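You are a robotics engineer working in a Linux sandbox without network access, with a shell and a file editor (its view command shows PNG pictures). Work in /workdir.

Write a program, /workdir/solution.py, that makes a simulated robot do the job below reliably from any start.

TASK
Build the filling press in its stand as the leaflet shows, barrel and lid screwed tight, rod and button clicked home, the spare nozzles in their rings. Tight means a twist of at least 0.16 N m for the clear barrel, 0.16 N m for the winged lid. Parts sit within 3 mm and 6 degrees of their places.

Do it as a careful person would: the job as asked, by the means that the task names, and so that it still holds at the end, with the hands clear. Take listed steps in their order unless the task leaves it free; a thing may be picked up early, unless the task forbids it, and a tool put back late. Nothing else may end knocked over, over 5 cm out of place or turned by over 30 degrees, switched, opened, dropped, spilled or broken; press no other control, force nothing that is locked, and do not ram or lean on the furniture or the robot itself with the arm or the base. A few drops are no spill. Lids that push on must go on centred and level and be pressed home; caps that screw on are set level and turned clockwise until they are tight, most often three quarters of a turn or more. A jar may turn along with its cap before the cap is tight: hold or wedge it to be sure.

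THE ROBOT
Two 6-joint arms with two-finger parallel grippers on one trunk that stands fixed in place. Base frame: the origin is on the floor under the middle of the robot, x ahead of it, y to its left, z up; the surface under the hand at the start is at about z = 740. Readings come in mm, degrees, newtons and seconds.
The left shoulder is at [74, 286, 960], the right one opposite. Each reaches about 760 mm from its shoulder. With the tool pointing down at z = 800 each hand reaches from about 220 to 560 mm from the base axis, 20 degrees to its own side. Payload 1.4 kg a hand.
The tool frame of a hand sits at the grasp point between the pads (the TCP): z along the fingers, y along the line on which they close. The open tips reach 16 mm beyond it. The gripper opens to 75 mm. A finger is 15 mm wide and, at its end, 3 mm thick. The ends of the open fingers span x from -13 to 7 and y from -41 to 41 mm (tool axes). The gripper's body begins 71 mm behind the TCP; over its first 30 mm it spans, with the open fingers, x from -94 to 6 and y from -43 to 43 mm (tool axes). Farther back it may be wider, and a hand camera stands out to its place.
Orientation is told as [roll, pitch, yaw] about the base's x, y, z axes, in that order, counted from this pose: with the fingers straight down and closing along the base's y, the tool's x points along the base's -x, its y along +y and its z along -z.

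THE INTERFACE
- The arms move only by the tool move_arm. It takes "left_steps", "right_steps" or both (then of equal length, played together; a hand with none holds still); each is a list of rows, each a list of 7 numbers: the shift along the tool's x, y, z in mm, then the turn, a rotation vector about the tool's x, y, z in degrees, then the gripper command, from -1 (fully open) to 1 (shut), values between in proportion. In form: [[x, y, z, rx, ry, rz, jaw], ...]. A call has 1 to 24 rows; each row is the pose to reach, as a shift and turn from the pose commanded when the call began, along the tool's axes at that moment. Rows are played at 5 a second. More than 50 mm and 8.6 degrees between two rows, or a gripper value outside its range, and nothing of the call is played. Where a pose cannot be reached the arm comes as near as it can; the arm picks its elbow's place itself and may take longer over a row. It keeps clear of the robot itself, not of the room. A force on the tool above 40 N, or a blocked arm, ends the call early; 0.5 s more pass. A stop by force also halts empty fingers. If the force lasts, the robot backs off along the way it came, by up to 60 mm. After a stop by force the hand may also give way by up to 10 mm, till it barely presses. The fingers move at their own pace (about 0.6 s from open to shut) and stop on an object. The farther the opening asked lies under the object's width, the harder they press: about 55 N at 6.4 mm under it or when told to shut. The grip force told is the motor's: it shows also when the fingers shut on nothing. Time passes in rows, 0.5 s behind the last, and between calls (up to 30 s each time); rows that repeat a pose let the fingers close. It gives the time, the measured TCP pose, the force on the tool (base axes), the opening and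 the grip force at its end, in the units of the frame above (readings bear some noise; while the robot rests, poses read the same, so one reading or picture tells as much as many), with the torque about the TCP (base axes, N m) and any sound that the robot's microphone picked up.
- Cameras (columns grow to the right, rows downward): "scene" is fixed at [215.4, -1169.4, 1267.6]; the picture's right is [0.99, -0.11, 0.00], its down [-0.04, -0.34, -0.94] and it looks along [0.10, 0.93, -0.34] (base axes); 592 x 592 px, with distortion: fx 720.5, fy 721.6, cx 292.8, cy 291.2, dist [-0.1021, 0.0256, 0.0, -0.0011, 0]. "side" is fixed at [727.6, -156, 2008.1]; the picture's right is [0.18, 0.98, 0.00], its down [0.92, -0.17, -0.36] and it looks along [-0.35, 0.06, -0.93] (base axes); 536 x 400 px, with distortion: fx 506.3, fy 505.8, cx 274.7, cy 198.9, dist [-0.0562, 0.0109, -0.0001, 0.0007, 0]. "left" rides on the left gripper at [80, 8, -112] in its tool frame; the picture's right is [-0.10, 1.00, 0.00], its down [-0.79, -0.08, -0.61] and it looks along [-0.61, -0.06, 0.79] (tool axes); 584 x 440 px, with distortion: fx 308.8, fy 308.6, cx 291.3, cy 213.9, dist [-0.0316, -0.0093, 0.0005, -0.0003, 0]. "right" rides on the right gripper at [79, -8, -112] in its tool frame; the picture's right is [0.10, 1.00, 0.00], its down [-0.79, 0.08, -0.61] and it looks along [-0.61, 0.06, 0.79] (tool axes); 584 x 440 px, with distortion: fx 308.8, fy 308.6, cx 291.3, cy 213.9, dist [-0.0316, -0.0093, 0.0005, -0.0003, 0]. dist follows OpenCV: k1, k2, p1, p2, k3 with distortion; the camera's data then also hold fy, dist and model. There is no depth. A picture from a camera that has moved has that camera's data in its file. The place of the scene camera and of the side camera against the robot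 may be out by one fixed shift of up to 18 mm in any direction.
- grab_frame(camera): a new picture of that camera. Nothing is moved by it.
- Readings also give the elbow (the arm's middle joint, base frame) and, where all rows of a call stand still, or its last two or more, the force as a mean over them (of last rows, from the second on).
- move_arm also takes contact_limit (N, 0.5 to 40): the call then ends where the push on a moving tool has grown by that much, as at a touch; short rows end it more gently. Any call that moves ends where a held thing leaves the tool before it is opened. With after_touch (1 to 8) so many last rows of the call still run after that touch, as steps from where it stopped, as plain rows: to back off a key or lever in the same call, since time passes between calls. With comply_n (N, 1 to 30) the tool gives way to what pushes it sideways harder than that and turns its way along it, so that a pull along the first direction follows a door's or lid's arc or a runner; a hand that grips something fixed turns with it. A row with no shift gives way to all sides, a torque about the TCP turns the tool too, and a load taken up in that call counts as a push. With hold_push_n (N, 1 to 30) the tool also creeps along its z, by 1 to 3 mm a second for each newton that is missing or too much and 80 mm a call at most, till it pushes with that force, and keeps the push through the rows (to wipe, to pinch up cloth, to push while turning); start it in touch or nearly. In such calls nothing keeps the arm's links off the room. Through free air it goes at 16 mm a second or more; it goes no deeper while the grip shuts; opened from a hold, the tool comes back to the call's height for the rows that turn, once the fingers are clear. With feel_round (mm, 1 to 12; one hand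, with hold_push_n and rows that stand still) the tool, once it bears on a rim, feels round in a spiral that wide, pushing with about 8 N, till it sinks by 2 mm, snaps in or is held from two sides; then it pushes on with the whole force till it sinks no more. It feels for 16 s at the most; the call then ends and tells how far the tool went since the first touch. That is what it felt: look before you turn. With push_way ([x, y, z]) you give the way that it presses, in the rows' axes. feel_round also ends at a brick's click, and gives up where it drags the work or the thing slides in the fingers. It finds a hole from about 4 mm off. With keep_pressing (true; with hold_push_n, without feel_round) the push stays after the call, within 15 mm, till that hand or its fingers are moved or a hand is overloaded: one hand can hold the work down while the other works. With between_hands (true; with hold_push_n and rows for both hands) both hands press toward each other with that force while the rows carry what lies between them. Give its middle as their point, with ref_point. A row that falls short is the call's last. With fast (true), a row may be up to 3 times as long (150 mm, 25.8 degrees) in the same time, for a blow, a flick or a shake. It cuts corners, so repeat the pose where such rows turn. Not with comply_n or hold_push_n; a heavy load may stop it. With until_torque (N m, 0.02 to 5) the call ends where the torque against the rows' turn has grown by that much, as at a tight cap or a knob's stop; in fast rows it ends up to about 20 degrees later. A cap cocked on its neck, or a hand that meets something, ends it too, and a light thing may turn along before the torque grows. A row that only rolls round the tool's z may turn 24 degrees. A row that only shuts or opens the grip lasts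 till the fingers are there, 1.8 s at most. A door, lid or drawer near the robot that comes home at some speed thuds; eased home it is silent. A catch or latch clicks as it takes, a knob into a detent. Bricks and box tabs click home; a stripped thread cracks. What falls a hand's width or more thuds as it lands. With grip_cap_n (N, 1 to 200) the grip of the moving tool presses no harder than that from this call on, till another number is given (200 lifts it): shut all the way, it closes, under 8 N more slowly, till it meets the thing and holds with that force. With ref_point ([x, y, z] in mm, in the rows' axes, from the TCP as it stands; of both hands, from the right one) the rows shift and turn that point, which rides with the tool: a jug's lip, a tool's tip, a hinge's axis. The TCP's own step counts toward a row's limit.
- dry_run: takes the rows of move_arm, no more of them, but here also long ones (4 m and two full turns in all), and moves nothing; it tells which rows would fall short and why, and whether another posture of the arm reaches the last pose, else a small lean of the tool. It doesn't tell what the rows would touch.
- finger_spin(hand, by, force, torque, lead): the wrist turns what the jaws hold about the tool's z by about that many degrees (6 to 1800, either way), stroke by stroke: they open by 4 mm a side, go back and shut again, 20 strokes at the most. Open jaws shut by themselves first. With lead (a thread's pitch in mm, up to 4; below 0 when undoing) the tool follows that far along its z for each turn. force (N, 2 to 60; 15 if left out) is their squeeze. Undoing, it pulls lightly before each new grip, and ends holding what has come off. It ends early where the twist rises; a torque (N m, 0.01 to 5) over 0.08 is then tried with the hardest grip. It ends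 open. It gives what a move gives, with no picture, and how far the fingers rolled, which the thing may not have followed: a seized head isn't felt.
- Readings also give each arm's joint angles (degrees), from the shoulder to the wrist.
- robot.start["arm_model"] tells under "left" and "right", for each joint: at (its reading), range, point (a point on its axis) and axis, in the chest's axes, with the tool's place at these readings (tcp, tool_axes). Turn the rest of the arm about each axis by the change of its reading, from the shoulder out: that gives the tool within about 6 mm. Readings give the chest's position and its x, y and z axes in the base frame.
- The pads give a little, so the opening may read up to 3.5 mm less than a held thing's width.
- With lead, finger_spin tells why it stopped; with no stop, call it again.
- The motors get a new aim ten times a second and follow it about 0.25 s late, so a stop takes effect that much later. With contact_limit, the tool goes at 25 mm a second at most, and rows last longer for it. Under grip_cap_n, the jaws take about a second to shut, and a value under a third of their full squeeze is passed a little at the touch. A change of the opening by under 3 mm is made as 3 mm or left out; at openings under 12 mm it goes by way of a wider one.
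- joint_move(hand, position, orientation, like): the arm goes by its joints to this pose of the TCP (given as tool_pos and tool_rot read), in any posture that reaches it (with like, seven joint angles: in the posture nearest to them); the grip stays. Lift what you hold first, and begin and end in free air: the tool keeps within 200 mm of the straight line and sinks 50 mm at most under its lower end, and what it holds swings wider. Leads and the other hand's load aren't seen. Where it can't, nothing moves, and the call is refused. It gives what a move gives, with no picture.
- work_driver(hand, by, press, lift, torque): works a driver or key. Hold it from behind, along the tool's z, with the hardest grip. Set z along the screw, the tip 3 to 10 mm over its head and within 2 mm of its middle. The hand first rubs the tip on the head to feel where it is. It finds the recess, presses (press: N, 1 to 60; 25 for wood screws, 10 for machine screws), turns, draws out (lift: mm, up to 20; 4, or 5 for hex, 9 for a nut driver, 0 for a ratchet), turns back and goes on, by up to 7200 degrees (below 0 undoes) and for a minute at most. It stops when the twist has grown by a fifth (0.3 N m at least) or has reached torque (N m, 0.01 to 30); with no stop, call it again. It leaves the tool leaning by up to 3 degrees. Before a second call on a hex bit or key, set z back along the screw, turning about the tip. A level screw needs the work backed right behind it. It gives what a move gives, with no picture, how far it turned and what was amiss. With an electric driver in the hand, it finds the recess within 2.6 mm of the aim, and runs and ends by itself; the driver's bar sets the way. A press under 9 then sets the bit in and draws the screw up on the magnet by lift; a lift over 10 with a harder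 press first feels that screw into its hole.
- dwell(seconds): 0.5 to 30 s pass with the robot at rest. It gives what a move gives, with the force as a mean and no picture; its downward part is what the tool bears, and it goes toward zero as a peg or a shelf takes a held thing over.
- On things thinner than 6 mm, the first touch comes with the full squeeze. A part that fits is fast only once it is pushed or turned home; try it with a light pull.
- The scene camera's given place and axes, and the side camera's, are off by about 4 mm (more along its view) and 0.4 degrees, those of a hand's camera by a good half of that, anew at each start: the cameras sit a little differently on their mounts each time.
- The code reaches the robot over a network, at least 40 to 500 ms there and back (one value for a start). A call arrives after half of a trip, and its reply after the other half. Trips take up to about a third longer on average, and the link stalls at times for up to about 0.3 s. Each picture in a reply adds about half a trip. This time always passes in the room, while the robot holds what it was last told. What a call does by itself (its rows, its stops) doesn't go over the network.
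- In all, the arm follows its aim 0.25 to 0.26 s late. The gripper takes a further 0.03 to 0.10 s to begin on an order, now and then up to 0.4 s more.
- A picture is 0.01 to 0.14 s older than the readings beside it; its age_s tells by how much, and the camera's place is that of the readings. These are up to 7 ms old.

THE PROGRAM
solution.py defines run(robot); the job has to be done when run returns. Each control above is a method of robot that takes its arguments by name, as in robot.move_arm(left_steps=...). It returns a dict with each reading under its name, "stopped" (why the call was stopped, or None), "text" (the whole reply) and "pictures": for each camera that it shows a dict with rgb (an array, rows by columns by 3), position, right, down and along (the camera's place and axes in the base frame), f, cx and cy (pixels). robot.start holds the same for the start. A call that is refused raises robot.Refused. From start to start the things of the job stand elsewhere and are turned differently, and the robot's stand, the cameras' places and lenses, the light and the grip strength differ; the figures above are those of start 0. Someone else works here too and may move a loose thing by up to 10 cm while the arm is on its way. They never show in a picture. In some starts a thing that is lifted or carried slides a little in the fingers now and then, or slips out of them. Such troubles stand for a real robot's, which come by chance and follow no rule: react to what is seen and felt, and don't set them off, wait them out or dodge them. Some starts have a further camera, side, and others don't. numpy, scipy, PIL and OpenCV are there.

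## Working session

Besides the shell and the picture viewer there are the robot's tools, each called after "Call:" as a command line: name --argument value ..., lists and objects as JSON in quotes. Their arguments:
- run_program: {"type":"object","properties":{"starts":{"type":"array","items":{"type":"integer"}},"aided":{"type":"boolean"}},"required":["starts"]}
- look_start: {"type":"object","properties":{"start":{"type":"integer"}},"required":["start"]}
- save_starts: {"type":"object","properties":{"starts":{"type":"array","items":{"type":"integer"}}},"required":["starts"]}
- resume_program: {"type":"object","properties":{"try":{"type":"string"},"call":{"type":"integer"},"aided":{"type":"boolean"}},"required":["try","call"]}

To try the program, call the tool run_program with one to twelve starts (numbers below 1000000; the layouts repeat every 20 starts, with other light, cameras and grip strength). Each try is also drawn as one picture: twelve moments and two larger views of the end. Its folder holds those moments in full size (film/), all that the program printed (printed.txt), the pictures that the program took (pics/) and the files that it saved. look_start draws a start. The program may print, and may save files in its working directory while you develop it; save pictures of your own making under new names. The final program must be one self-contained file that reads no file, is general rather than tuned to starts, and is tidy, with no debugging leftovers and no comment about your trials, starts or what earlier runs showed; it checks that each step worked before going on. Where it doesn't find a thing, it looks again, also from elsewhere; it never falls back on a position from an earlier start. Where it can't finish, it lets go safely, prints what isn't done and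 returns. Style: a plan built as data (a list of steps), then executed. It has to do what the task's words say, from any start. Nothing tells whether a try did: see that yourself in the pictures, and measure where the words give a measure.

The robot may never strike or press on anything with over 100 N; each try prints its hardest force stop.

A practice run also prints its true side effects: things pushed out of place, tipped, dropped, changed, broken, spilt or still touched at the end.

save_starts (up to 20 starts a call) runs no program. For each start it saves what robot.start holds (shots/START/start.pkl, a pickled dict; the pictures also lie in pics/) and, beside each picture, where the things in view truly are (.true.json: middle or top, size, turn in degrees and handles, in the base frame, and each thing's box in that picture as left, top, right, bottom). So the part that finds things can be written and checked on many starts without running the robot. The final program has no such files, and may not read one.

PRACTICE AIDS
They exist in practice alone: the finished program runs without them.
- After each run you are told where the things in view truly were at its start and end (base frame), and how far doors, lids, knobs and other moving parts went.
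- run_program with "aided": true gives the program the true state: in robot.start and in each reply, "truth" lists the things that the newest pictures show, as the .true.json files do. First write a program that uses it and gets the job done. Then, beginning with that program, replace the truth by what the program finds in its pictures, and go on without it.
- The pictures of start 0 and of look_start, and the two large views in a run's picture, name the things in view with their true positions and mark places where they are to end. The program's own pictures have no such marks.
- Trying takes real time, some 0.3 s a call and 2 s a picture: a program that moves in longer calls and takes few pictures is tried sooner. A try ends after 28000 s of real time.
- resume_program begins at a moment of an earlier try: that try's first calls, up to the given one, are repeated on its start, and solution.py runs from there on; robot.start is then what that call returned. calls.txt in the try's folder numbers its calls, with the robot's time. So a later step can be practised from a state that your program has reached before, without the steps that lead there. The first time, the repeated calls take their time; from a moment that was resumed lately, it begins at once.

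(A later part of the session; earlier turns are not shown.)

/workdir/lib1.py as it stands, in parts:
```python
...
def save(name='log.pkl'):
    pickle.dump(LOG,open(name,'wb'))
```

```bash
cd /workdir && ls src && wc -l src/* && grep -n "^def \|^class \|^PLAN\|^    def " solution.py | sed -n 1,260p
```

```text
a_geometry.py
b_shapes.py
c_views.py
d_parts.py
e_calibration.py
f_arm.py
g_space.py
h_find.py
i_scene.py
j_job.py
   194 src/a_geometry.py
   175 src/b_shapes.py
   173 src/c_views.py
   108 src/d_parts.py
   196 src/e_calibration.py
   171 src/f_arm.py
   378 src/g_space.py
   165 src/h_find.py
   295 src/i_scene.py
   638 src/j_job.py
  2493 total
29:def unit(v):
34:def length(v):
38:def wrap(angle, period=360.0):
42:def bearing(v):
46:def angle_between(a, b):
50:def rotation(vector):
54:def rotation_vector(matrix):
58:def turn_x(angle):
62:def turn_y(angle):
66:def turn_z(angle):
70:def turn_onto(a, b):
75:def cross_matrix(v):
79:class Pose:
82:    def __init__(self, pos=(0, 0, 0), rot=np.eye(3)):
85:    def __call__(self, points):
88:    def __mul__(self, other):
92:    def inverse(self):
96:    def axis(self):
100:    def yaw(self):
103:    def shifted(self, shift):
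106:    def moved(self, step):
110:    def step_to(self, other):
113:    def turned_about(self, point, rot):
129:def arm_base(side):
133:def read_pose(reply, side):
138:def tool_axes(heading, tilt):
143:def arm_chain(side, q):
159:def forward(side, q):
163:def inverse(side, tool):
182:def weight_torques(side, q):
191:def joint_margins(q):
200:def line_points(a, b, spacing=EDGE_SPACING):
207:def circle_points(radius, height, x=0.0):
212:class Lathe:
216:    def __init__(self, profile, x=0.0):
224:    def contains(self, p):
230:    def edges(self):
233:    def outline(self, eye):
249:class Tube(Lathe):
252:    def __init__(self, radius, bore, height):
256:    def outline(self, eye):
261:class Hull:
264:    def __init__(self, corners):
269:    def contains(self, p):
272:    def distance(self, p):
275:    def edges(self):
283:    def outline(self, eye):
287:def prism(outline, low, high):
291:def box(xs, ys, zs):
295:def hexagon(across, x=0.0):
300:def cylinder(radius, low, high, x=0.0):
304:class Shape:
308:    def __init__(self, solids, holes=(), marks=(), clear=False):
324:    def contains(self, p):
328:    def hides(self, points, eye):
342:    def visible_edges(self, pose, eye, blockers=()):
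353:class Group:
357:    def __init__(self, members):
360:    def visible_edges(self, pose, eye, blockers=()):
372:class View:
375:    def __init__(self, picture, side, q, camera, blockers):
390:    def move_to(self, camera):
395:    def forget_picture(self):
398:    def uncovered(self):
407:    def project(self, points):
420:    def straightened(self, pixels):
425:    def rays(self, pixels):
429:    def shows(self, pixels, border=2):
432:    def sample(self, image, pixels):
436:    def trace(self, edges, pose):
442:    def contrast(self, pixels, normals, offsets):
450:    def nearest_edges(self, pixels, normals, reach):
464:class Fit:
471:def shown_edges(shape, pose, view, blockers=()):
476:def shift_scores(shape, pose, view, shifts, blockers=(), most=200):
487:def grid(radius, step):
494:def fit_shape(shape, pose, views, leeway, axes=np.eye(3), blockers=(), reach=4.0):
525:def search_shape(shape, poses, view, leeway, axes=np.eye(3), blockers=()):
545:def finger_shape(sign):
556:def gripper_shapes(tool, width):
584:class Hold:
597:class Thing:
614:    def lying_lean(self):
617:    def note_found(self, pose):
629:def kit():
653:def features(view):
662:def matching_features(first, second, first_features, second_features):
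683:def feature_tracks(views):
697:def summed(values, index, count):
704:class Landmark:
710:class Calibration:
717:    def __init__(self, start):
726:    def span(self, side):
730:    def sag(self, side):
733:    def joint_error(self, side, q):
736:    def tool(self, side, q):
739:    def mount(self, side):
742:    def reading_for(self, side, tool):
749:    def camera(self, side, q, jitter=0.0):
758:    def update(self, views):
762:    def adjust_to_pictures(self, views):
810:    def add_landmark(self, shape, rest, seen, views):
818:    def adjust_to_landmarks(self):
853:class Trouble(Exception):
857:class NoWay(Trouble):
861:class Blocked(Trouble):
865:class Arm:
871:    def __init__(self, robot, side, calibration):
877:    def note(self, reply):
884:    def tool(self):
888:    def parked(self):
892:    def holding(self):
898:    def clicked(self):
901:    def reading_for(self, tool):
904:    def reaches(self, tool):
907:    def take_aim(self):
915:    def between(self, first, last, pace):
923:    def rows(self, aims, opening):
928:    def play(self, aims, pace=35.0, **options):
938:    def press(self, aims):
946:    def may_descend(self, tool, rise, opening):
951:    def move_to(self, tool, pace=12.0):
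963:    def settle_at(self, tool, tolerance=1.0):
969:    def torque_map(self, q, point):
974:    def pressing_aim(self, tool, point, force):
979:    def drift(self, tool, point):
983:    def exerted(self, point, expected=np.zeros(3)):
991:    def loaded_tool(self):
996:    def open_to(self, opening):
1003:    def grip(self, force):
1010:    def look(self):
1036:def stack(poses):
1040:def column(points):
1045:def hand_balls(opening, load=None):
1055:def clearance(tools, balls, obstacles, fingertips_low=False, floor=TABLE):
1066:def reach_effort(arm, tools, spare):
1075:def pose_effort(arm, tools, rise, balls, obstacles, spare, least_gap):
1086:def route(arm, goal, obstacles):
1090:    def gaps(qs):
1093:    def retreats(q):
1100:    def clear(first, last, *least):
1116:def grasp_pose(hold, spin, tilt):
1124:def grasp_poses(hold, spins):
1128:def upright(pose):
1132:def end_for_end(shape, pose):
1136:def resting(shape, yaw, lean, point=np.zeros(3)):
1142:def settled(thing, pose):
1150:class Load:
1158:class Site:
1169:    def opening(self, hold):
1173:    def turns(self):
1176:    def weigh(self, efforts):
1183:class Grasp:
1190:    def tool(self):
1194:    def rise(self):
1198:    def opening(self):
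1201:    def within_reach(self, part):
1205:def placings(load, site):
1211:def nearest_placing(arm, site):
1215:class Space:
1218:    def __init__(self, things, arms):
1224:    def note_table(self):
1232:    def room(self, thing):
1237:    def obstacles(self, arm=None, without=()):
1242:    def efforts(self, arm, thing, hold, tools, site, spare=True):
1252:    def grasps(self, thing, site):
1266:    def free_spots(self, thing):
1277:    def waysides(self, thing):
1287:    def next_carry(self, thing, goal):
1306:    def placing(self, arm, site):
1312:    def best_stroke(self, thing, site, turn, firm):
1332:    def loose_grasps(self, thing):
1353:    def letting_down(self, arm):
1374:    def best_drag(self, thing):
1401:class EdgeMap:
1407:    def __init__(self, views):
1422:    def level_edges(view):
1432:    def scores(self, shape, pose, lifts):
1447:    def candidates(self, shape, poses, count, lifts):
1462:def rest_poses(thing, lean):
1468:def best_views(point, views, count=10):
1470:    def shown(view):
1476:def colour_shares(tones):
1480:def has_colour(thing, pose, views, blockers=()):
1493:def coloured_spots(colour, views):
1509:def best_rest_pose(thing, lean, point, views):
1518:def lone_streak(pose, views):
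1536:def table_brightness(point, radius, views):
1546:def leaning_sheets(points):
1575:class Scene:
1578:    def __init__(self, robot):
1586:    def park(self, arm):
1590:    def make_way(self, arm):
1595:    def travel(self, arm, tool):
1599:    def look_at_close(self, arm, tool):
1605:    def look_from(self, places):
1620:    def survey(self):
1646:    def find_landmarks(self, things, views, lifts):
1654:    def blockers(self, thing, pose):
1660:    def outer_shape(self, thing, without=None):
1666:    def place(self, thing):
1671:    def on_free_table(self, thing, poses):
1677:    def poses_by_edges(self, thing, edge_map, lifts):
1682:    def poses_by_colour(self, thing, views):
1686:    def perches(self, thing):
1696:    def agreement(self, thing, pose, views, lean_leeway):
1714:    def rate(self, thing, pose, views, lifts=None):
1731:    def find(self, thing, views, edge_map, lifts, least):
1742:    def locate(self, thing, point):
1753:    def measure(self, thing, view, least, without=None, turn=6):
1773:    def shows_stand(self, view):
1776:    def glance_at_stand(self, view):
1792:    def press_moved(self, view, moves, without=None):
1802:    def measure_stand(self, view, without=None, may_lean=False):
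1823:    def measure_load(self, arm, view):
1854:class Seat:
1883:PLAN = [("set_in", "green nozzle"),
1909:class Job(Scene):
1912:    def __init__(self, robot):
1917:    def holder(self):
1922:    def allowed(self, grasp):
1928:    def choose_carry(self, thing, goal):
1939:    def reach_over(self, grasp):
1945:    def close_on(self, thing, pose, grasp):
1961:    def take(self, thing, goal):
1979:    def measure_loose(self, thing, view):
1987:    def drag(self, thing):
2007:    def let_go(self, arm, site):
2013:    def put_down(self, arm, site=None):
2028:    def let_down(self, arm):
2038:    def reverse(self, thing):
2044:    def fetch(self, thing, goal):
2053:    def suits(self, arm, goal):
2061:    def site(self, thing, seat, height, rise):
2066:    def entry(self, thing, seat):
2073:    def note_seated(self, thing, height):
2079:    def height(self, thing):
2082:    def insert(self, thing, seat):
2103:    def lower(self, arm, seat, place, tool):
2146:    def feel(self, arm, tool, point, seat, lean, drag, radius):
2157:    def push(self, arm, *forces):
2165:    def take_seated(self, thing, turn, firm=True):
2189:    def set_upright(self, arm, stand):
2207:    def straighten(self):
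2217:    def release(self, thing):
2225:    def thread_poses(self, arm, start, angles):
2229:    def room_to_turn(self, arm, way):
2235:    def turn(self, arm, start, first, last, push):
2245:    def turns_left(self, thing):
2248:    def tighten(self, arm, warily):
2263:    def stand_follows(self, thing, arm, heading):
2272:    def lift_off(self, arm, angles):
2289:    def shown_seated(self, thing, view):
2294:    def check(self, thing, arm):
2309:    def bring(self, thing):
2315:    def set_in(self, thing):
2319:    def try_thread(self, lid):
2331:    def turn_over(self, thing):
2346:    def screw_tight(self, thing):
2364:    def click_home(self, thing):
```

```bash
cd /workdir && ls runs/080_start175/film; ls runs/080_start175/pics | wc -l; ls runs/080_start175/pics | head -8; sed -n 1850,2451p solution.py
```

```text
00_0s.png
01_48s.png
02_110s.png
03_207s.png
04_322s.png
05_494s.png
06_759s.png
07_939s.png
08_1157s.png
09_1426s.png
10_1845s.png
11_2263s.png
328
000_left.json
000_left.png
000_right.json
000_right.png
000_scene.json
000_scene.png
000_side.json
000_side.png
FINE_OFFSETS = ((0, 0), (-2, 0), (-3.5, 0), (1.5, 0), (-1, 1.5), (-1, -1.5), (-5, 0), (3, 0), (-3, 2), (-3, -2), (1, 2), (1, -2))


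@dataclass
class Seat:
    """A part's place in the stand's frame, and heights counted from that place."""
    x: float
    z: float
    above: float         # where the part is brought to first
    rims: tuple          # where it may catch on its way down
    rests: float         # where it comes to rest, or is let go if it drops
    drops: bool = False  # whether it falls the rest of the way
    cap: bool = False    # whether it goes over what is there, not into it
    turn: float = 0.0    # how far it is turned from its place as it is put on
    ahead: float = 0.0   # how much farther from the hand's camera the hole lies than it seems to
    gauge: float = 0.0   # a rim beside the hole, on which it is first set down to feel how low it hangs
    trial: bool = False  # whether it only goes on to try the thread
    searches: tuple = SEARCHES
    offsets: tuple = OFFSETS


THREAD, MM_PER_DEGREE = 6.0, 3 / 360
SEATS = {"green nozzle": Seat(RING_XS["green nozzle"], 20, above=38, rims=(), rests=1, drops=True),
         "pink nozzle": Seat(RING_XS["pink nozzle"], 20, above=38, rims=(), rests=1, drops=True),
         "ring": Seat(POCKET_X, 44, above=32, rims=(6,), rests=0),
         "yellow nozzle": Seat(POCKET_X, 23, above=50, rims=(), rests=17, drops=True),
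         "barrel": Seat(POCKET_X, 47, above=38, rims=(12,), rests=THREAD, gauge=14),
         "piston": Seat(POCKET_X, 61, above=106, rims=(86,), rests=77, drops=True),
         "rod": Seat(POCKET_X, 72.7, above=86, rims=(11,), rests=1.5, ahead=3),
         "lid": Seat(POCKET_X, 136, above=56, rims=(33, 23, 11), rests=THREAD, cap=True, turn=3),
         "button": Seat(POCKET_X, 171, above=30, rims=(9.5,), rests=1.5, cap=True, searches=SEARCHES[:2], offsets=FINE_OFFSETS)}
LID_TRIAL = replace(SEATS["lid"], above=42, rims=(11,), gauge=11, trial=True)

PLAN = [("set_in", "green nozzle"),
        ("set_in", "pink nozzle"),
        ("set_in", "ring"),
        ("set_in", "yellow nozzle"),
        ("screw_tight", "barrel"),
        ("try_thread", "lid"),
        ("set_in", "piston"),
        ("click_home", "rod"),
        ("screw_tight", "lid"),
        ("click_home", "button")]
TURNING_OVER = [("turn_over", "barrel"), ("screw_tight", "barrel"), ("try_thread", "lid")]

ATTEMPTS = 8
LIGHT_PUSH, FIRM_PUSH = 3.0, 5.0
TURNING_PUSH = 8.0  # keeps the ring flat in its pocket
MOST_DRIFT = 6.0    # how far a part that sinks deep into the barrel may draw it aside
MOST_STRAY = 9.0    # a part that a push moves farther from its seat has gone beside it
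CLICK_PUSHES = (6, 10, 14, 17, 20, 24)
RISING_TWIST, TIGHT_TWIST = 0.3, 0.5  # as the joints show them, with 0.1 to 0.25 of friction
STALL = 0.35                          # how much twist beyond tight, summed over readings in a row, makes sure of it
LAST_TURN = 70.0                      # how far before the thread's end the firm grip takes over
OVERRUN = 22.0                        # how far beyond it a part is turned between two looks at the stand
THREAD_TURN, THREAD_DOUBT = 735.0, 40.0  # how far a tight part is turned back till it comes free
TRIAL_TURNS = (30, -15)               # a thread that has taken lets go only after it has been turned in and out again


class Job(Scene):
    """Takes the parts and fits them."""

    def __init__(self, robot):
        super().__init__(robot)
        self.to_do, self.tries = list(PLAN), 0

    @property
    def holder(self):
        return next((arm for arm in self.arms.values() if arm.load), None)

    # ------------------------------------------------------------ taking and putting down

    def allowed(self, grasp):
        if clearance(stack([grasp.tool]), hand_balls(grasp.opening), TRUNK, floor=0)[0] > 50:
            return True
        self.make_way(grasp.arm)
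        return grasp.arm.may_descend(grasp.tool, grasp.rise, grasp.opening)

    def choose_carry(self, thing, goal):
        """A grasp, if there is any, and the site to carry the part to."""
        for _ in range(4):
            grasp, destination = self.space.next_carry(thing, goal)
            if not grasp:
                break
            if self.allowed(grasp):
                return grasp, destination
            self.space.failures.append(grasp)
        return next(filter(self.allowed, self.space.loose_grasps(thing)[:100]), None), None

    def reach_over(self, grasp):
        """Brings the open hand above the grasp and takes a picture. The grasp counts as failed till the fingers hold the part."""
        self.space.failures.append(grasp)
        grasp.arm.opening = grasp.opening
        return self.look_at_close(grasp.arm, grasp.tool.shifted(Z * grasp.rise))

    def close_on(self, thing, pose, grasp):
        arm, tool = grasp.arm, pose * grasp.pose
        tool = tool.shifted(Z * max(pose(thing.shape.corners)[:, 2].min() + 1.5 - tool(FINGER_ENDS)[:, 2].min(), 0))
        for up, tolerance in ((grasp.rise, 6), (20, 3), (0, 1.3)):
            if up < grasp.rise or length((arm.tool.pos - tool.pos)[:2]) > tolerance:
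                arm.settle_at(tool.shifted(Z * up), tolerance)
                if length(arm.tool.pos - tool.pos - Z * up) > tolerance + 4:
                    raise Trouble(f"the fingers did not get round the {thing.name}")
        arm.grip(thing.force)
        held = arm.tool.inverse * pose
        held = held.shifted(-Y * held(Z * grasp.pose(GRIP_POINT)[2])[1])
        arm.load, thing.pose = Load(thing, grasp.hold, held, held), None
        if not arm.holding:
            raise Trouble(f"the fingers missed the {thing.name}")
        self.space.failures.pop()

    def take(self, thing, goal):
        """Picks the part up and gives the site to carry it to: the goal, a place for a new grasp, or None for any free spot."""
        for _ in range(8):
            grasp, destination = self.choose_carry(thing, goal)
            if not grasp:
                self.drag(thing)
                continue
            thing.pose = grasp.site.pose
            pose = self.measure_loose(thing, self.reach_over(grasp))
            if not pose or length((pose.pos - grasp.site.pose.pos)[:2]) > 7:
                self.space.failures.pop()
            elif grasp.within_reach(pose):
                self.close_on(thing, pose, grasp)
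                grasp.arm.move_to(grasp.arm.tool.shifted((pose.axis if upright(pose) else Z) * grasp.site.rise))
                self.measure_load(grasp.arm, grasp.arm.look())
                return destination
        raise Trouble(f"the {thing.name} is never where it was seen")

    def measure_loose(self, thing, view):
        """The pose of a loose part as the view shows it; if it doesn't, the part is looked for and None is given."""
        pose = self.measure(thing, view, FAINT_MATCH if thing.confirmed else GOOD_MATCH)
        thing.confirmed = False
        if not pose:
            self.locate(thing, thing.pose.pos)
        return pose

    def drag(self, thing):
        """Draws a part that the fingers cannot get round to a better place, with the shut fingertips resting on it."""
        choice = self.space.best_drag(thing)
        if not choice:
            self.locate(thing, thing.pose.pos)
            raise Trouble(f"the {thing.name} lies where no hand can get at it")
        (arm, tool, shift), planned = choice, thing.pose
        arm.opening = 0.0
        pose = self.measure_loose(thing, self.look_at_close(arm, tool.shifted(Z * 35)))
        if pose:
            tool = tool.shifted(pose.pos - planned.pos)
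            arm.settle_at(tool.shifted(Z * 8), 2)
            arm.move_to(tool.shifted(-Z * 8), pace=3)
            start = arm.loaded_tool()
            arm.play([arm.pressing_aim(start.shifted(step), start(FINGERTIP) + step, -Z * FIRM_PUSH)
                      for step in np.linspace(0, shift, 20)])
            arm.move_to(arm.tool.shifted(Z * 35))
            thing.pose = thing.pose.shifted(shift)
            self.locate(thing, thing.pose.pos)

    def let_go(self, arm, site):
        load = arm.load
        load.thing.pose, arm.load = arm.tool * load.pose, None
        arm.open_to(site.opening(load.hold))
        arm.move_to(arm.tool.shifted(Z * max(site.rise, load.hold.rise)))

    def put_down(self, arm, site=None):
        """Sets the load on the table, at the site if the hand can get there."""
        thing = arm.load.thing
        if not site or np.isinf(self.space.placing(arm, site)[1]):
            sites = [] if arm.load.hold.loose else self.space.waysides(thing)
            site = min(sites, key=lambda s: self.space.placing(arm, s)[1], default=None)
            if not site or np.isinf(self.space.placing(arm, site)[1]):
                return self.let_down(arm)
        self.measure_load(arm, self.look_at_close(arm, self.space.placing(arm, site)[0].shifted(Z * 30)))
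        tool = nearest_placing(arm, site)
        arm.move_to(tool.shifted(Z * 6))
        arm.move_to(tool.shifted(-Z * 2), pace=4)
        self.let_go(arm, site)
        thing.pose = settled(thing, thing.pose)

    def let_down(self, arm):
        """Lets the load go just over the table, and looks how it has come to rest."""
        thing, tool = arm.load.thing, self.space.letting_down(arm)
        if not tool:
            raise Trouble(f"there is no place to put the {thing.name} down")
        self.travel(arm, tool.shifted(Z * 30))
        arm.settle_at(tool, 2)
        self.let_go(arm, Site(tool))
        self.locate(thing, thing.pose.pos)

    def reverse(self, thing):
        """Puts the held part down and from now on takes its other end for the top."""
        thing.top_known = True
        self.put_down(self.holder)
        thing.pose = end_for_end(thing.shape, thing.pose)

    def fetch(self, thing, goal):
        """Ends with the part in a hand, in a grasp that suits the goal."""
        for _ in range(6):
            destination = goal if self.holder else self.take(thing, goal)
            if destination is goal and self.suits(self.holder, goal):
                return self.holder
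            self.put_down(self.holder, destination if destination is not goal else None)
        raise Trouble(f"no grasp on the {thing.name} suits its seat")

    def suits(self, arm, goal):
        load = arm.load
        fingertips = load.pose.inverse(FINGER_ENDS)[:, 2].min()
        too_low = load.thing.stands_well and fingertips < load.hold.fingertips - 3
        return not too_low and not load.hold.loose and np.isfinite(self.space.placing(arm, goal)[1])

    # ------------------------------------------------------------ bringing a part into its hole

    def site(self, thing, seat, height, rise):
        touching = [self.stand] + [other for other, place in self.seated.items() if place.pos[0] == seat.x]
        return Site(self.stand.pose * Pose([seat.x, 0, seat.z + height]), rise, tuple(touching), play=20 if seat.rests == THREAD else 12,
                    lean_effort=3 if thing.shape is BARREL else 1.5, turn_step=60 if thing.shape is RING else 15)

    def entry(self, thing, seat):
        """The site at which the hand is lowest while it brings the part."""
        site = self.site(thing, seat, seat.rests, seat.above - seat.rests)
        if seat is SEATS["lid"]:  # the thread is two turns long, so the wings end as they begin: best along the stand
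            return replace(site, askew_effort=14)
        return replace(site, swing=TRIAL_TURNS) if seat.trial else site

    def note_seated(self, thing, height):
        """Notes that the part is in its hole, so far above its seat."""
        seat, pose = SEATS[thing.name], thing.pose or self.holder.tool * self.holder.load.pose
        self.seated[thing] = self.brought[thing] = Pose([seat.x, 0, seat.z + height], turn_z(pose.yaw - self.stand.pose.yaw))
        thing.pose = thing.pose and self.stand.pose * self.seated[thing]

    def height(self, thing):
        return self.seated[thing].pos[2] - SEATS[thing.name].z

    def insert(self, thing, seat):
        """Brings the part into its hole, where the hand still holds it, and gives the height that it gets down to."""
        for _ in range(6):
            site = self.entry(thing, seat)
            arm = self.fetch(thing, site)
            tool = self.space.placing(arm, site)[0].shifted(Z * site.rise)
            view = self.look_at_close(arm, tool) if length(tool.step_to(arm.tool)) > 8 else arm.look()
            self.measure_load(arm, view)
            place = self.measure_stand(view) * Pose([seat.x, 0, seat.z])
            if not self.suits(arm, self.entry(thing, seat)):
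                continue
            tool = nearest_placing(arm, replace(site, pose=place * Pose(rot=turn_z(seat.turn))))
            (ahead, aside), way = seat.offsets[self.tries % len(seat.offsets)], np.cross(tool.rot[:, 1], Z)
            self.tries += 1
            height = self.lower(arm, seat, place, tool.shifted(way * (seat.ahead + ahead) + np.cross(Z, way) * aside))
            if height is not None:
                return height
            arm.play([arm.q])
            arm.move_to(tool.shifted(Z * seat.above))
        raise Trouble(f"the {thing.name} does not go into its hole")

    def lower(self, arm, seat, place, tool):
        """Lowers the load past each rim; tool is the pose that has it seated. Gives the height it gets to, or None if it sticks."""
        def height():
            return (place.inverse * arm.loaded_tool() * arm.load.pose).pos[2]

        def touch(pose, rim, depth=5):
            arm.settle_at(pose.shifted(Z * (rim + 5)))
            arm.move_to(pose.shifted(Z * (rim - depth)), pace=3)

        arm.settle_at(tool.shifted(Z * (seat.above - 6)), 1.5)
        if seat.gauge:
            beside = tool.shifted(np.cross(tool.rot[:, 1], Z) * 10)
            touch(beside, seat.gauge, 5 if seat.cap else 11)
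            tool, place, beside = (pose.shifted(Z * (height() - seat.gauge)) for pose in (tool, place, beside))
            arm.move_to(beside.shifted(Z * (seat.gauge + 12)))

        def gets_below(level):
            """Feels for the hole for as long as the load stands above this height."""
            for search in seat.searches:
                if height() > level:
                    self.feel(arm, tool.shifted(Z * (height() - 2)), place(Z * (height() - 2)), seat, *search)
            return height() < level

        for rim, below in zip(seat.rims, (*seat.rims[1:], seat.rests)):
            level = rim - min(3.5, (rim - below) / 2)
            if height() > level:
                touch(tool, rim)
            if height() > rim + 6 or not gets_below(level):
                return None
        if seat.rims:
            tool = tool.shifted(np.clip(arm.loaded_tool().pos - tool.pos, -2, 2) * [1, 1, 0])
< truncated lines 306-320 >
...0)
        push = np.clip(MOST_DRIFT / arm.drift(tool, point), LIGHT_PUSH / 2, LIGHT_PUSH) if seat.drops else LIGHT_PUSH
        aims = []
        for angle, share in zip(angles, np.minimum(1, np.minimum(angles, angles[-1] - angles) / 90)):
            way = turn_z(angle + (90 if seat.cap else -90))[:, 0] * share
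            rocked = tool.turned_about(point, rotation(turn_z(angle)[:, 0] * lean * share)).shifted(way * radius)
            aims.append(arm.pressing_aim(rocked, point, way * drag - Z * push * min(1, (angle + 30) / 90)))
        arm.play(aims)

    def push(self, arm, *forces):
        """Presses the load straight down where it is, with one force after the other."""
        part = arm.loaded_tool() * arm.load.pose
        tool = arm.loaded_tool().turned_about(part.pos, turn_onto(part.axis, Z))
        arm.press([arm.pressing_aim(tool, part.pos, -Z * force) for force in np.repeat(forces, 2)])

    # ------------------------------------------------------------ parts that are in their holes

    def take_seated(self, thing, turn, firm=True):
        """Grips a part that is in its hole, so that as much as can be of this clockwise turn is in reach."""
        for _ in range(6):
            site = replace(self.site(thing, SEATS[thing.name], 0, 40), pose=thing.pose)
            grasp = self.space.best_stroke(thing, site, turn, firm)
            if not grasp:
                break
            view = self.reach_over(grasp)
            pose = thing.shape is LID and not self.lean and self.measure(thing, view, GOOD_MATCH, turn=45)
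            if pose:
                self.note_seated(thing, self.height(thing) + wrap(pose.yaw - site.pose.yaw) * MM_PER_DEGREE)
            else:
                stand = self.measure_stand(view, may_lean=SEATS[thing.name].rests == THREAD)
                pose = stand * self.seated[thing]
            pose = Pose(pose.pos, turn_z(pose.yaw))
            if abs(wrap(pose.yaw - site.pose.yaw)) > 8:
                self.space.failures.pop()
            elif grasp.within_reach(pose):
                self.close_on(thing, stand * self.place(thing) if self.lean else pose, grasp)
                if self.lean:
                    self.set_upright(grasp.arm, stand)
                return grasp.arm
        raise Trouble(f"no hand can get at the {thing.name}")

    def set_upright(self, arm, stand):
        """Lifts a leaning press by the held part, turns its ring in line with the pocket and lowers it again."""
        load, ring, seat = arm.load, self.things["ring"], SEATS["ring"]
        place = stand * Pose([seat.x, 0, seat.z])
        arm.settle_at((stand * self.seated[load.thing] * load.pose.inverse).shifted(Z * (seat.above - 6)), 2)
        view = arm.look()
        self.measure_load(arm, view)
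        hanging = arm.tool * load.pose * self.seated[load.thing].inverse * self.seated[ring]
        fit = search_shape(RING, [hanging * Pose(rot=turn_z(angle)) for angle in range(0, 60, 4)], view, (1.5, 1.5, 1, 0.5, 0.5, 3))
        hanging = fit.pose if fit.match > 0.5 else hanging
        turn = (hanging.yaw - place.yaw + 10) % 60 - 10
        held = arm.tool.inverse * hanging
        arm.load = replace(load, pose=held)
        try:
            self.lower(arm, seat, place, Pose(place.pos, turn_z(hanging.yaw - turn)) * held.inverse)
        finally:
            arm.load, self.lean = load, None

    def straighten(self):
        """Sets a leaning press upright; turning it then shows that the pocket holds the ring."""
        if self.holder:
            self.put_down(self.holder)
        thing = next(self.things[name] for name in ("lid", "barrel") if self.things[name] in self.seated)
        height = self.height(thing)
        self.tighten(self.take_seated(thing, 75), warily=True)
        self.release(thing)
        self.note_seated(thing, self.height(thing) if height > 0 else 0.0)

    def release(self, thing):
        arm, seat = self.holder, SEATS[thing.name]
        if not seat.drops:
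            arm.play([arm.q])
        self.let_go(arm, self.site(thing, seat, 0, 29 if thing.shape is PISTON else 40))
        self.note_seated(thing, self.height(thing))
        return arm

    def thread_poses(self, arm, start, angles):
        axis = (start * arm.load.pose).pos
        return [start.turned_about(axis, turn_z(-angle)).shifted(-Z * angle * MM_PER_DEGREE) for angle in angles]

    def room_to_turn(self, arm, way):
        """How far the arm can turn its seated load: clockwise if way is 1, anticlockwise if it is -1."""
        thing, tools = arm.load.thing, self.thread_poses(arm, arm.loaded_tool(), way * np.arange(5, 211, 5))
        efforts = self.space.efforts(arm, thing, arm.load.hold, stack(tools), self.site(thing, SEATS[thing.name], 0, 40), spare=False)
        return 5.0 * np.cumprod(np.isfinite(efforts)).sum()

    def turn(self, arm, start, first, last, push):
        """Turns the load from one clockwise angle to another, counted from the start, and gives the twist that it then exerts."""
        thing, axis = arm.load.thing, (start * arm.load.pose).pos
        tools = self.thread_poses(arm, start, np.linspace(first, last, 4 + int(abs(last - first) / 6))[1:])
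        if thing in self.seated:
            self.seated[thing] = self.seated[thing].moved([0, 0, (first - last) * MM_PER_DEGREE, 0, 0, first - last])
        while not arm.press([arm.pressing_aim(tool, axis, -Z * push) for tool in tools]) and push > LIGHT_PUSH:
            tools, push = tools[-1:] * 2, push * 0.75
        return -arm.exerted(axis, -Z * push)[5]

    def turns_left(self, thing):
        return self.height(thing) / MM_PER_DEGREE

    def tighten(self, arm, warily):
        """Turns the seated load clockwise as far as the arm can, and tells whether it stalled."""
        thing, start = arm.load.thing, arm.loaded_tool()
        room = min(self.room_to_turn(arm, 1), max(self.turns_left(thing), 0) + OVERRUN)
        angle = twist = excess = 0.0
        while excess < STALL and angle < room:
            running = 0 if warily else self.turns_left(thing) - LAST_TURN
            if running < 1 and arm.load.hold.effort > 1 and angle > 0:
                break
            step = 1.5 if excess else 3 if twist > RISING_TWIST and running < 1 else np.clip(running, 6, 45)
            last = min(angle + step, room)
            twist = self.turn(arm, start, angle, last, TURNING_PUSH)
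            angle, excess = last, max(excess + twist - TIGHT_TWIST, 0)
        return excess >= STALL

    def stand_follows(self, thing, arm, heading):
        """Whether the stand has turned from this heading along with the part, which takes more twist than a tight thread."""
        pose = thing.pose
        with contextlib.suppress(Trouble):  # a stand that has turned far is found again all the same
            self.measure_stand(arm.look(), thing, may_lean=True)
        thing.pose = pose
        self.note_seated(thing, self.height(thing))
        return wrap(heading - self.stand.pose.yaw) > 4

    def lift_off(self, arm, angles):
        """Turns the load through the angles, which free it from its thread, and lifts it; the rest must stay behind."""
        self.seated.pop(arm.load.thing, None)
        for _ in range(3):
            start = arm.loaded_tool()
            for first, last in zip((0, *angles), angles):
                self.turn(arm, start, first, last, LIGHT_PUSH / 2)
            free = arm.loaded_tool()
            arm.move_to(free.shifted(Z * 35), pace=6)
            if not self.press_moved(arm.look(), [Pose(Z * 35)]):
                return
            arm.settle_at(free.shifted(Z * 10))
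            arm.move_to(free, pace=3)
            self.feel(arm, free, (free * arm.load.pose).pos, SEATS["ring"], *SEARCHES[0])
            angles = TRIAL_TURNS
        raise Trouble(f"the {arm.load.thing.name} does not come off")

    def shown_seated(self, thing, view):
        expected = self.measure_stand(view, without=thing) * self.seated[thing]
        fit = search_shape(thing.shape, [expected], view, (1, 1, 1, 1, 1, 10), blockers=self.blockers(thing, expected))
        return fit.match > 0.5 and fit.count > 25 and length(fit.pose.pos - expected.pos) < 4 and angle_between(fit.pose.axis, Z) < 6

    def check(self, thing, arm):
        """Makes sure that the part is in its hole, if need be from other sides."""
        if self.shown_seated(thing, arm.look()):
            return
        for view in best_views(thing.pose.pos, self.overview, 3):
            if any(self.shown_seated(thing, v) for v in self.look_from([(view.side, self.calibration.tool(view.side, view.q))])):
                return
        seat, expected = self.seated.pop(thing), thing.pose
        self.locate(thing, expected.pos)
        if length(thing.pose.pos - expected.pos) > 5 or angle_between(thing.pose.axis, Z) > 6:
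            raise Trouble(f"the {thing.name} was not in its seat")
        self.seated[thing], thing.pose = seat, expected

    # ------------------------------------------------------------ the steps of the plan

    def bring(self, thing):
        if thing not in self.seated:
            seat = SEATS[thing.name]
            self.insert(thing, seat)
            self.note_seated(thing, 0.0 if seat.drops else seat.rests)

    def set_in(self, thing):
        self.bring(thing)
        self.check(thing, self.release(thing) if self.holder else min(self.arms.values(), key=lambda arm: arm.parked))

    def try_thread(self, lid):
        """The barrel's ends look alike, but the lid's thread takes on only one: on the other the lid sinks right down."""
        barrel = self.things["barrel"]
        if not barrel.top_known:
            takes = self.insert(lid, LID_TRIAL) > THREAD / 2
            self.lift_off(self.holder, TRIAL_TURNS)
            barrel.top_known = True
            if not takes:
                self.to_do[1:1] = TURNING_OVER
        if self.holder:
            self.put_down(self.holder)

    def turn_over(self, thing):
        """Unscrews the part and reverses it."""
        thing.top_known = False
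        while thing in self.seated:
            to_go = THREAD_TURN - self.turns_left(thing)
            arm = self.take_seated(thing, -to_go - THREAD_DOUBT)
            room = self.room_to_turn(arm, -1)
            if to_go + THREAD_DOUBT <= room or to_go <= THREAD_DOUBT + 1:
                self.lift_off(arm, (-min(to_go + THREAD_DOUBT, room),))
            else:
                self.turn(arm, arm.loaded_tool(), 0, -min(room, to_go - THREAD_DOUBT), TURNING_PUSH)
                self.release(thing)
        if self.holder:
            self.reverse(thing)

    def screw_tight(self, thing):
        """A stall before the thread's end may be the arm's own; it counts only if it comes again in a new grasp."""
        self.bring(thing)
        doubtful, heading = False, self.stand.pose.yaw
        for _ in range(30):
            to_go = self.turns_left(thing)
            if to_go < -360:
                break
            arm = self.holder or self.take_seated(thing, max(to_go, 0) + 45, doubtful or to_go < LAST_TURN + 10)
            stalled = self.tighten(arm, doubtful)
            self.release(thing)
            left = self.turns_left(thing)
            if stalled and (left < 3 or doubtful and to_go - left < 46) or left < -10 and self.stand_follows(thing, arm, heading):
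                self.note_seated(thing, 0.0)
                return self.check(thing, arm)
            doubtful = stalled
        raise Trouble(f"the {thing.name} does not get tight")

    def click_home(self, thing):
        arm = next((arm for arm in self.arms.values() if arm.clicked), None)
        if not arm or thing not in self.seated:
            self.bring(thing)
            arm = self.holder or self.take_seated(thing, 15)
            self.press_home(arm)
            self.release(thing)
        self.note_seated(thing, 0.0)
        self.check(thing, arm)

    def press_home(self, arm):
        thing = arm.load.thing
        seat = self.stand.pose * self.seated[thing]
        for force in CLICK_PUSHES:
            if not arm.clicked and length(((arm.loaded_tool() * arm.load.pose).pos - seat.pos)[:2]) < MOST_STRAY:
                self.push(arm, force, force, LIGHT_PUSH)
        if not arm.clicked:
            del self.seated[thing]
            arm.play([arm.q])
            arm.move_to(arm.tool.shifted(Z * (SEATS[thing.name].above - 40)))
            if thing.mixed_up and thing.shape is ROD:  # only one of its ends clicks
                self.reverse(thing)
            raise Trouble(f"the {thing.name} does not click")

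    def recover(self):
        """Gets the hands into free air, and finds a part again that got away."""
        lost = missed = None
        for arm in self.arms.values():
            if arm.parked and not arm.load:
                arm.take_aim()
                continue
            arm.play([arm.q] * 2)
            if arm.load and arm.load.thing in self.seated:
                missed = (arm.load.thing, arm) if arm.width < 5 else None
                self.release(arm.load.thing)
            elif arm.load and not arm.holding:
                lost, arm.load.thing.pose, arm.load = arm.load.thing, arm.tool * arm.load.pose, None
            if not arm.load:
                arm.open_to(arm.width + 12)
            tools = [arm.tool.shifted(Z * up) for up in (50, 30, 15, 0)]
            arm.move_to(next(filter(arm.reaches, tools), arm.tool))
            arm.take_aim()
        if lost:
            self.locate(lost, lost.pose.pos)
        if missed:
            self.check(*missed)
        if self.lean:
            self.straighten()

    def carry_out(self, action, name):
        self.tries = 0
        for arm in self.arms.values():
            arm.heard = ""
        for attempt in range(ATTEMPTS):
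            try:
                if attempt:
                    self.recover()
                return getattr(self, action)(self.things[name])
            except (Trouble, self.robot.Refused) as trouble:
                print(f"{name}: {trouble}")
        raise Trouble(f"the {name} could not be fitted")

    def work(self):
        while self.to_do:
            self.carry_out(*self.to_do[0])
            self.to_do.pop(0)

    def stand_clear(self):
        if self.holder and self.holder.load.thing in self.seated:
            self.release(self.holder.load.thing)
        elif self.holder:
            self.put_down(self.holder)
        for arm in self.arms.values():
            self.park(arm)


def run(robot):
    job = Job(robot)
    try:
        job.survey()
        job.work()
        print("The filling press is built.")
    except Exception as trouble:  # whatever went wrong, the hands must let go and draw back
        print(f"Stopped: {trouble}. Not done: {', '.join(' '.join(step).replace('_', ' ') for step in job.to_do)}.")
    try:
        job.stand_clear()
    except Exception as trouble:
        print(f"The hands could not be drawn back: {trouble}.")
```

```bash
cd /workdir && python3 - <<'E'
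import glob, os
from PIL import Image, ImageDraw
d='runs/080_start175'
t={int(l.split()[0]):l.split()[1] for l in open(d+'/calls.txt')}
fs=sorted(glob.glob(d+'/pics/*.png'))
print(len(fs)); print([os.path.basename(f) for f in fs[::8]])
fs=fs[60::2]
W,H=200,150
n=len(fs); cols=8; rows=(n+cols-1)//cols
m=Image.new('RGB',(cols*W,rows*H))
for i,f in enumerate(fs):
    im=Image.open(f).convert('RGB').resize((W,H)); ImageDraw.Draw(im).text((2,2),os.path.basename(f)[:-4],fill=(255,255,0))
    m.paste(im,((i%cols)*W,(i//cols)*H))
m.save('v/m175.png'); print(m.size)
E
```

```text
164
['000_left.png', '020_left.png', '052_right.png', '082_right.png', '1041_right.png', '1088_left.png', '1152_right.png', '1261_left.png', '1327_right.png', '196_left.png', '253_left.png', '338_left.png', '412_left.png', '486_left.png', '564_left.png', '666_left.png', '722_left.png', '752_right.png', '825_left.png', '896_left.png', '982_left.png']
(1600, 1050)
```

View /workdir/v/m175.png

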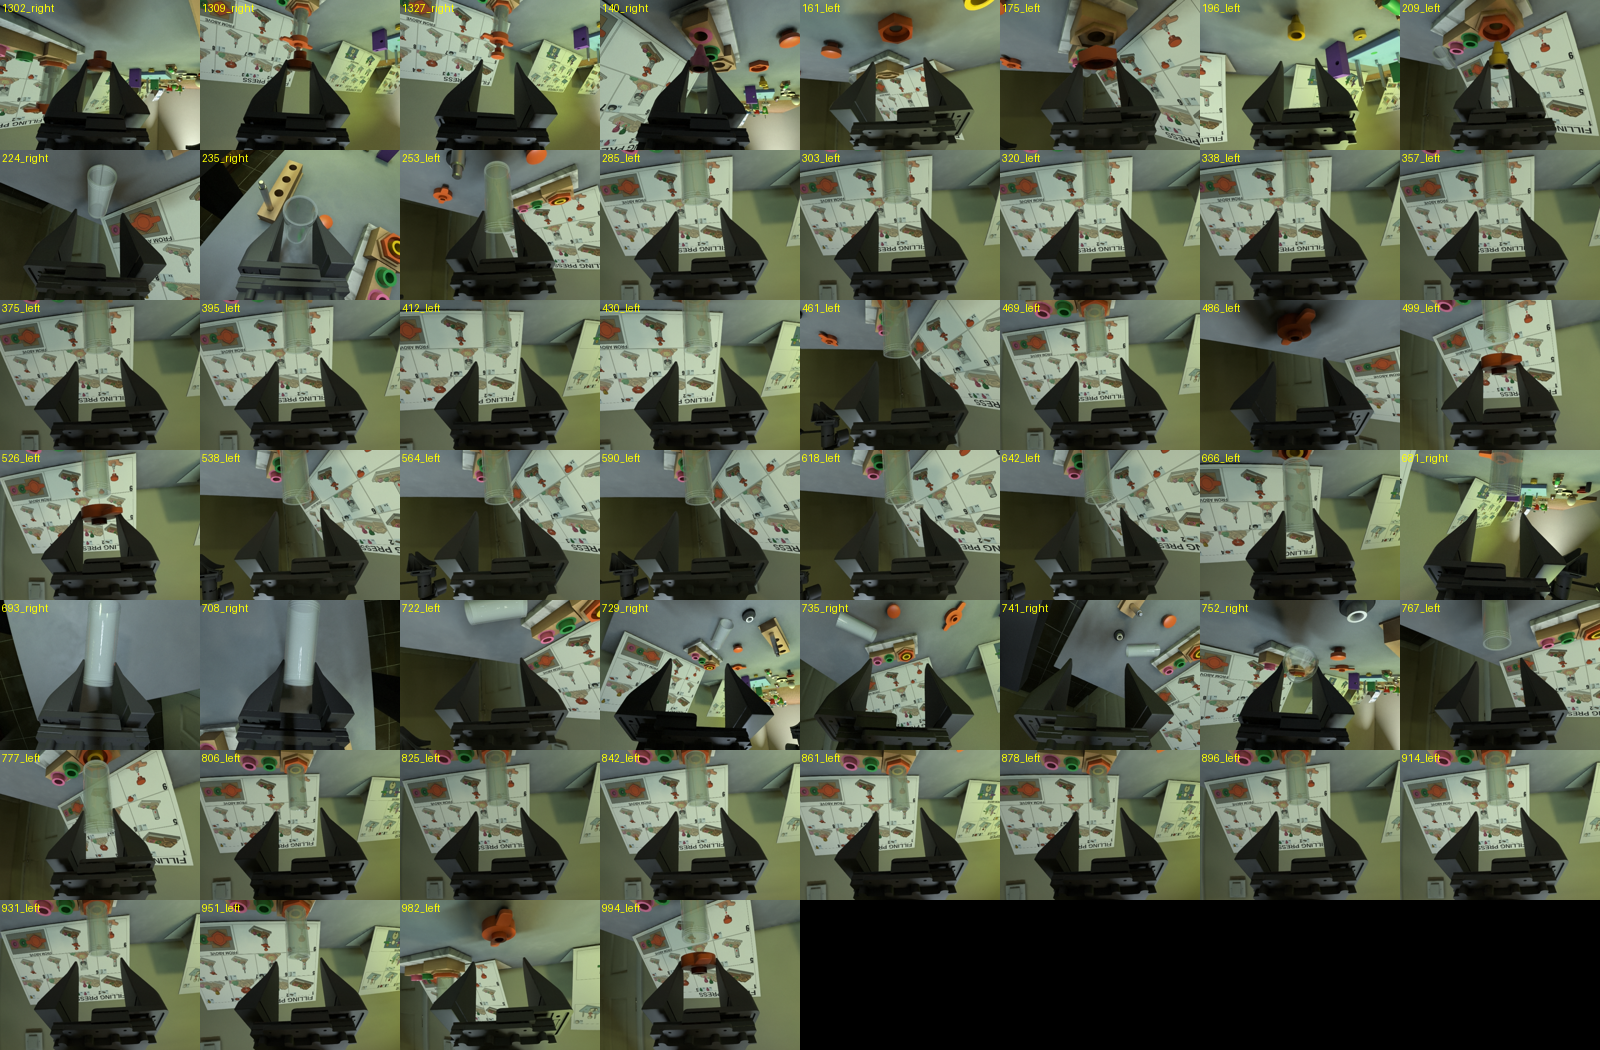

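```bash
cd /workdir && python3 - <<'E'
import glob, os
from PIL import Image, ImageDraw
d='runs/080_start175'
num=lambda f:int(os.path.basename(f).split('_')[0])
fs=[f for f in sorted(glob.glob(d+'/pics/*.png'),key=num) if 664<=num(f)<=770]
W,H=320,240
def sheet(fs,labels,out,cols=5):
    rows=(len(fs)+cols-1)//cols
    m=Image.new('RGB',(cols*W,rows*H))
    for i,(f,l) in enumerate(zip(fs,labels)):
        im=Image.open(f).convert('RGB').resize((W,H)); ImageDraw.Draw(im).text((2,2),l,fill=(255,255,0))
        m.paste(im,((i%cols)*W,(i//cols)*H))
    m.save(out)
sheet(fs,[os.path.basename(f) for f in fs],'v/m175b.png')
ds=sorted(glob.glob('runs/079_*')+glob.glob('runs/080_*'))
last=[sorted(glob.glob(x+'/pics/*.png'),key=num)[-1] for x in ds]
sheet(last,[x[5:] for x in ds],'v/ends.png')
E
```

```text
(no output)
```

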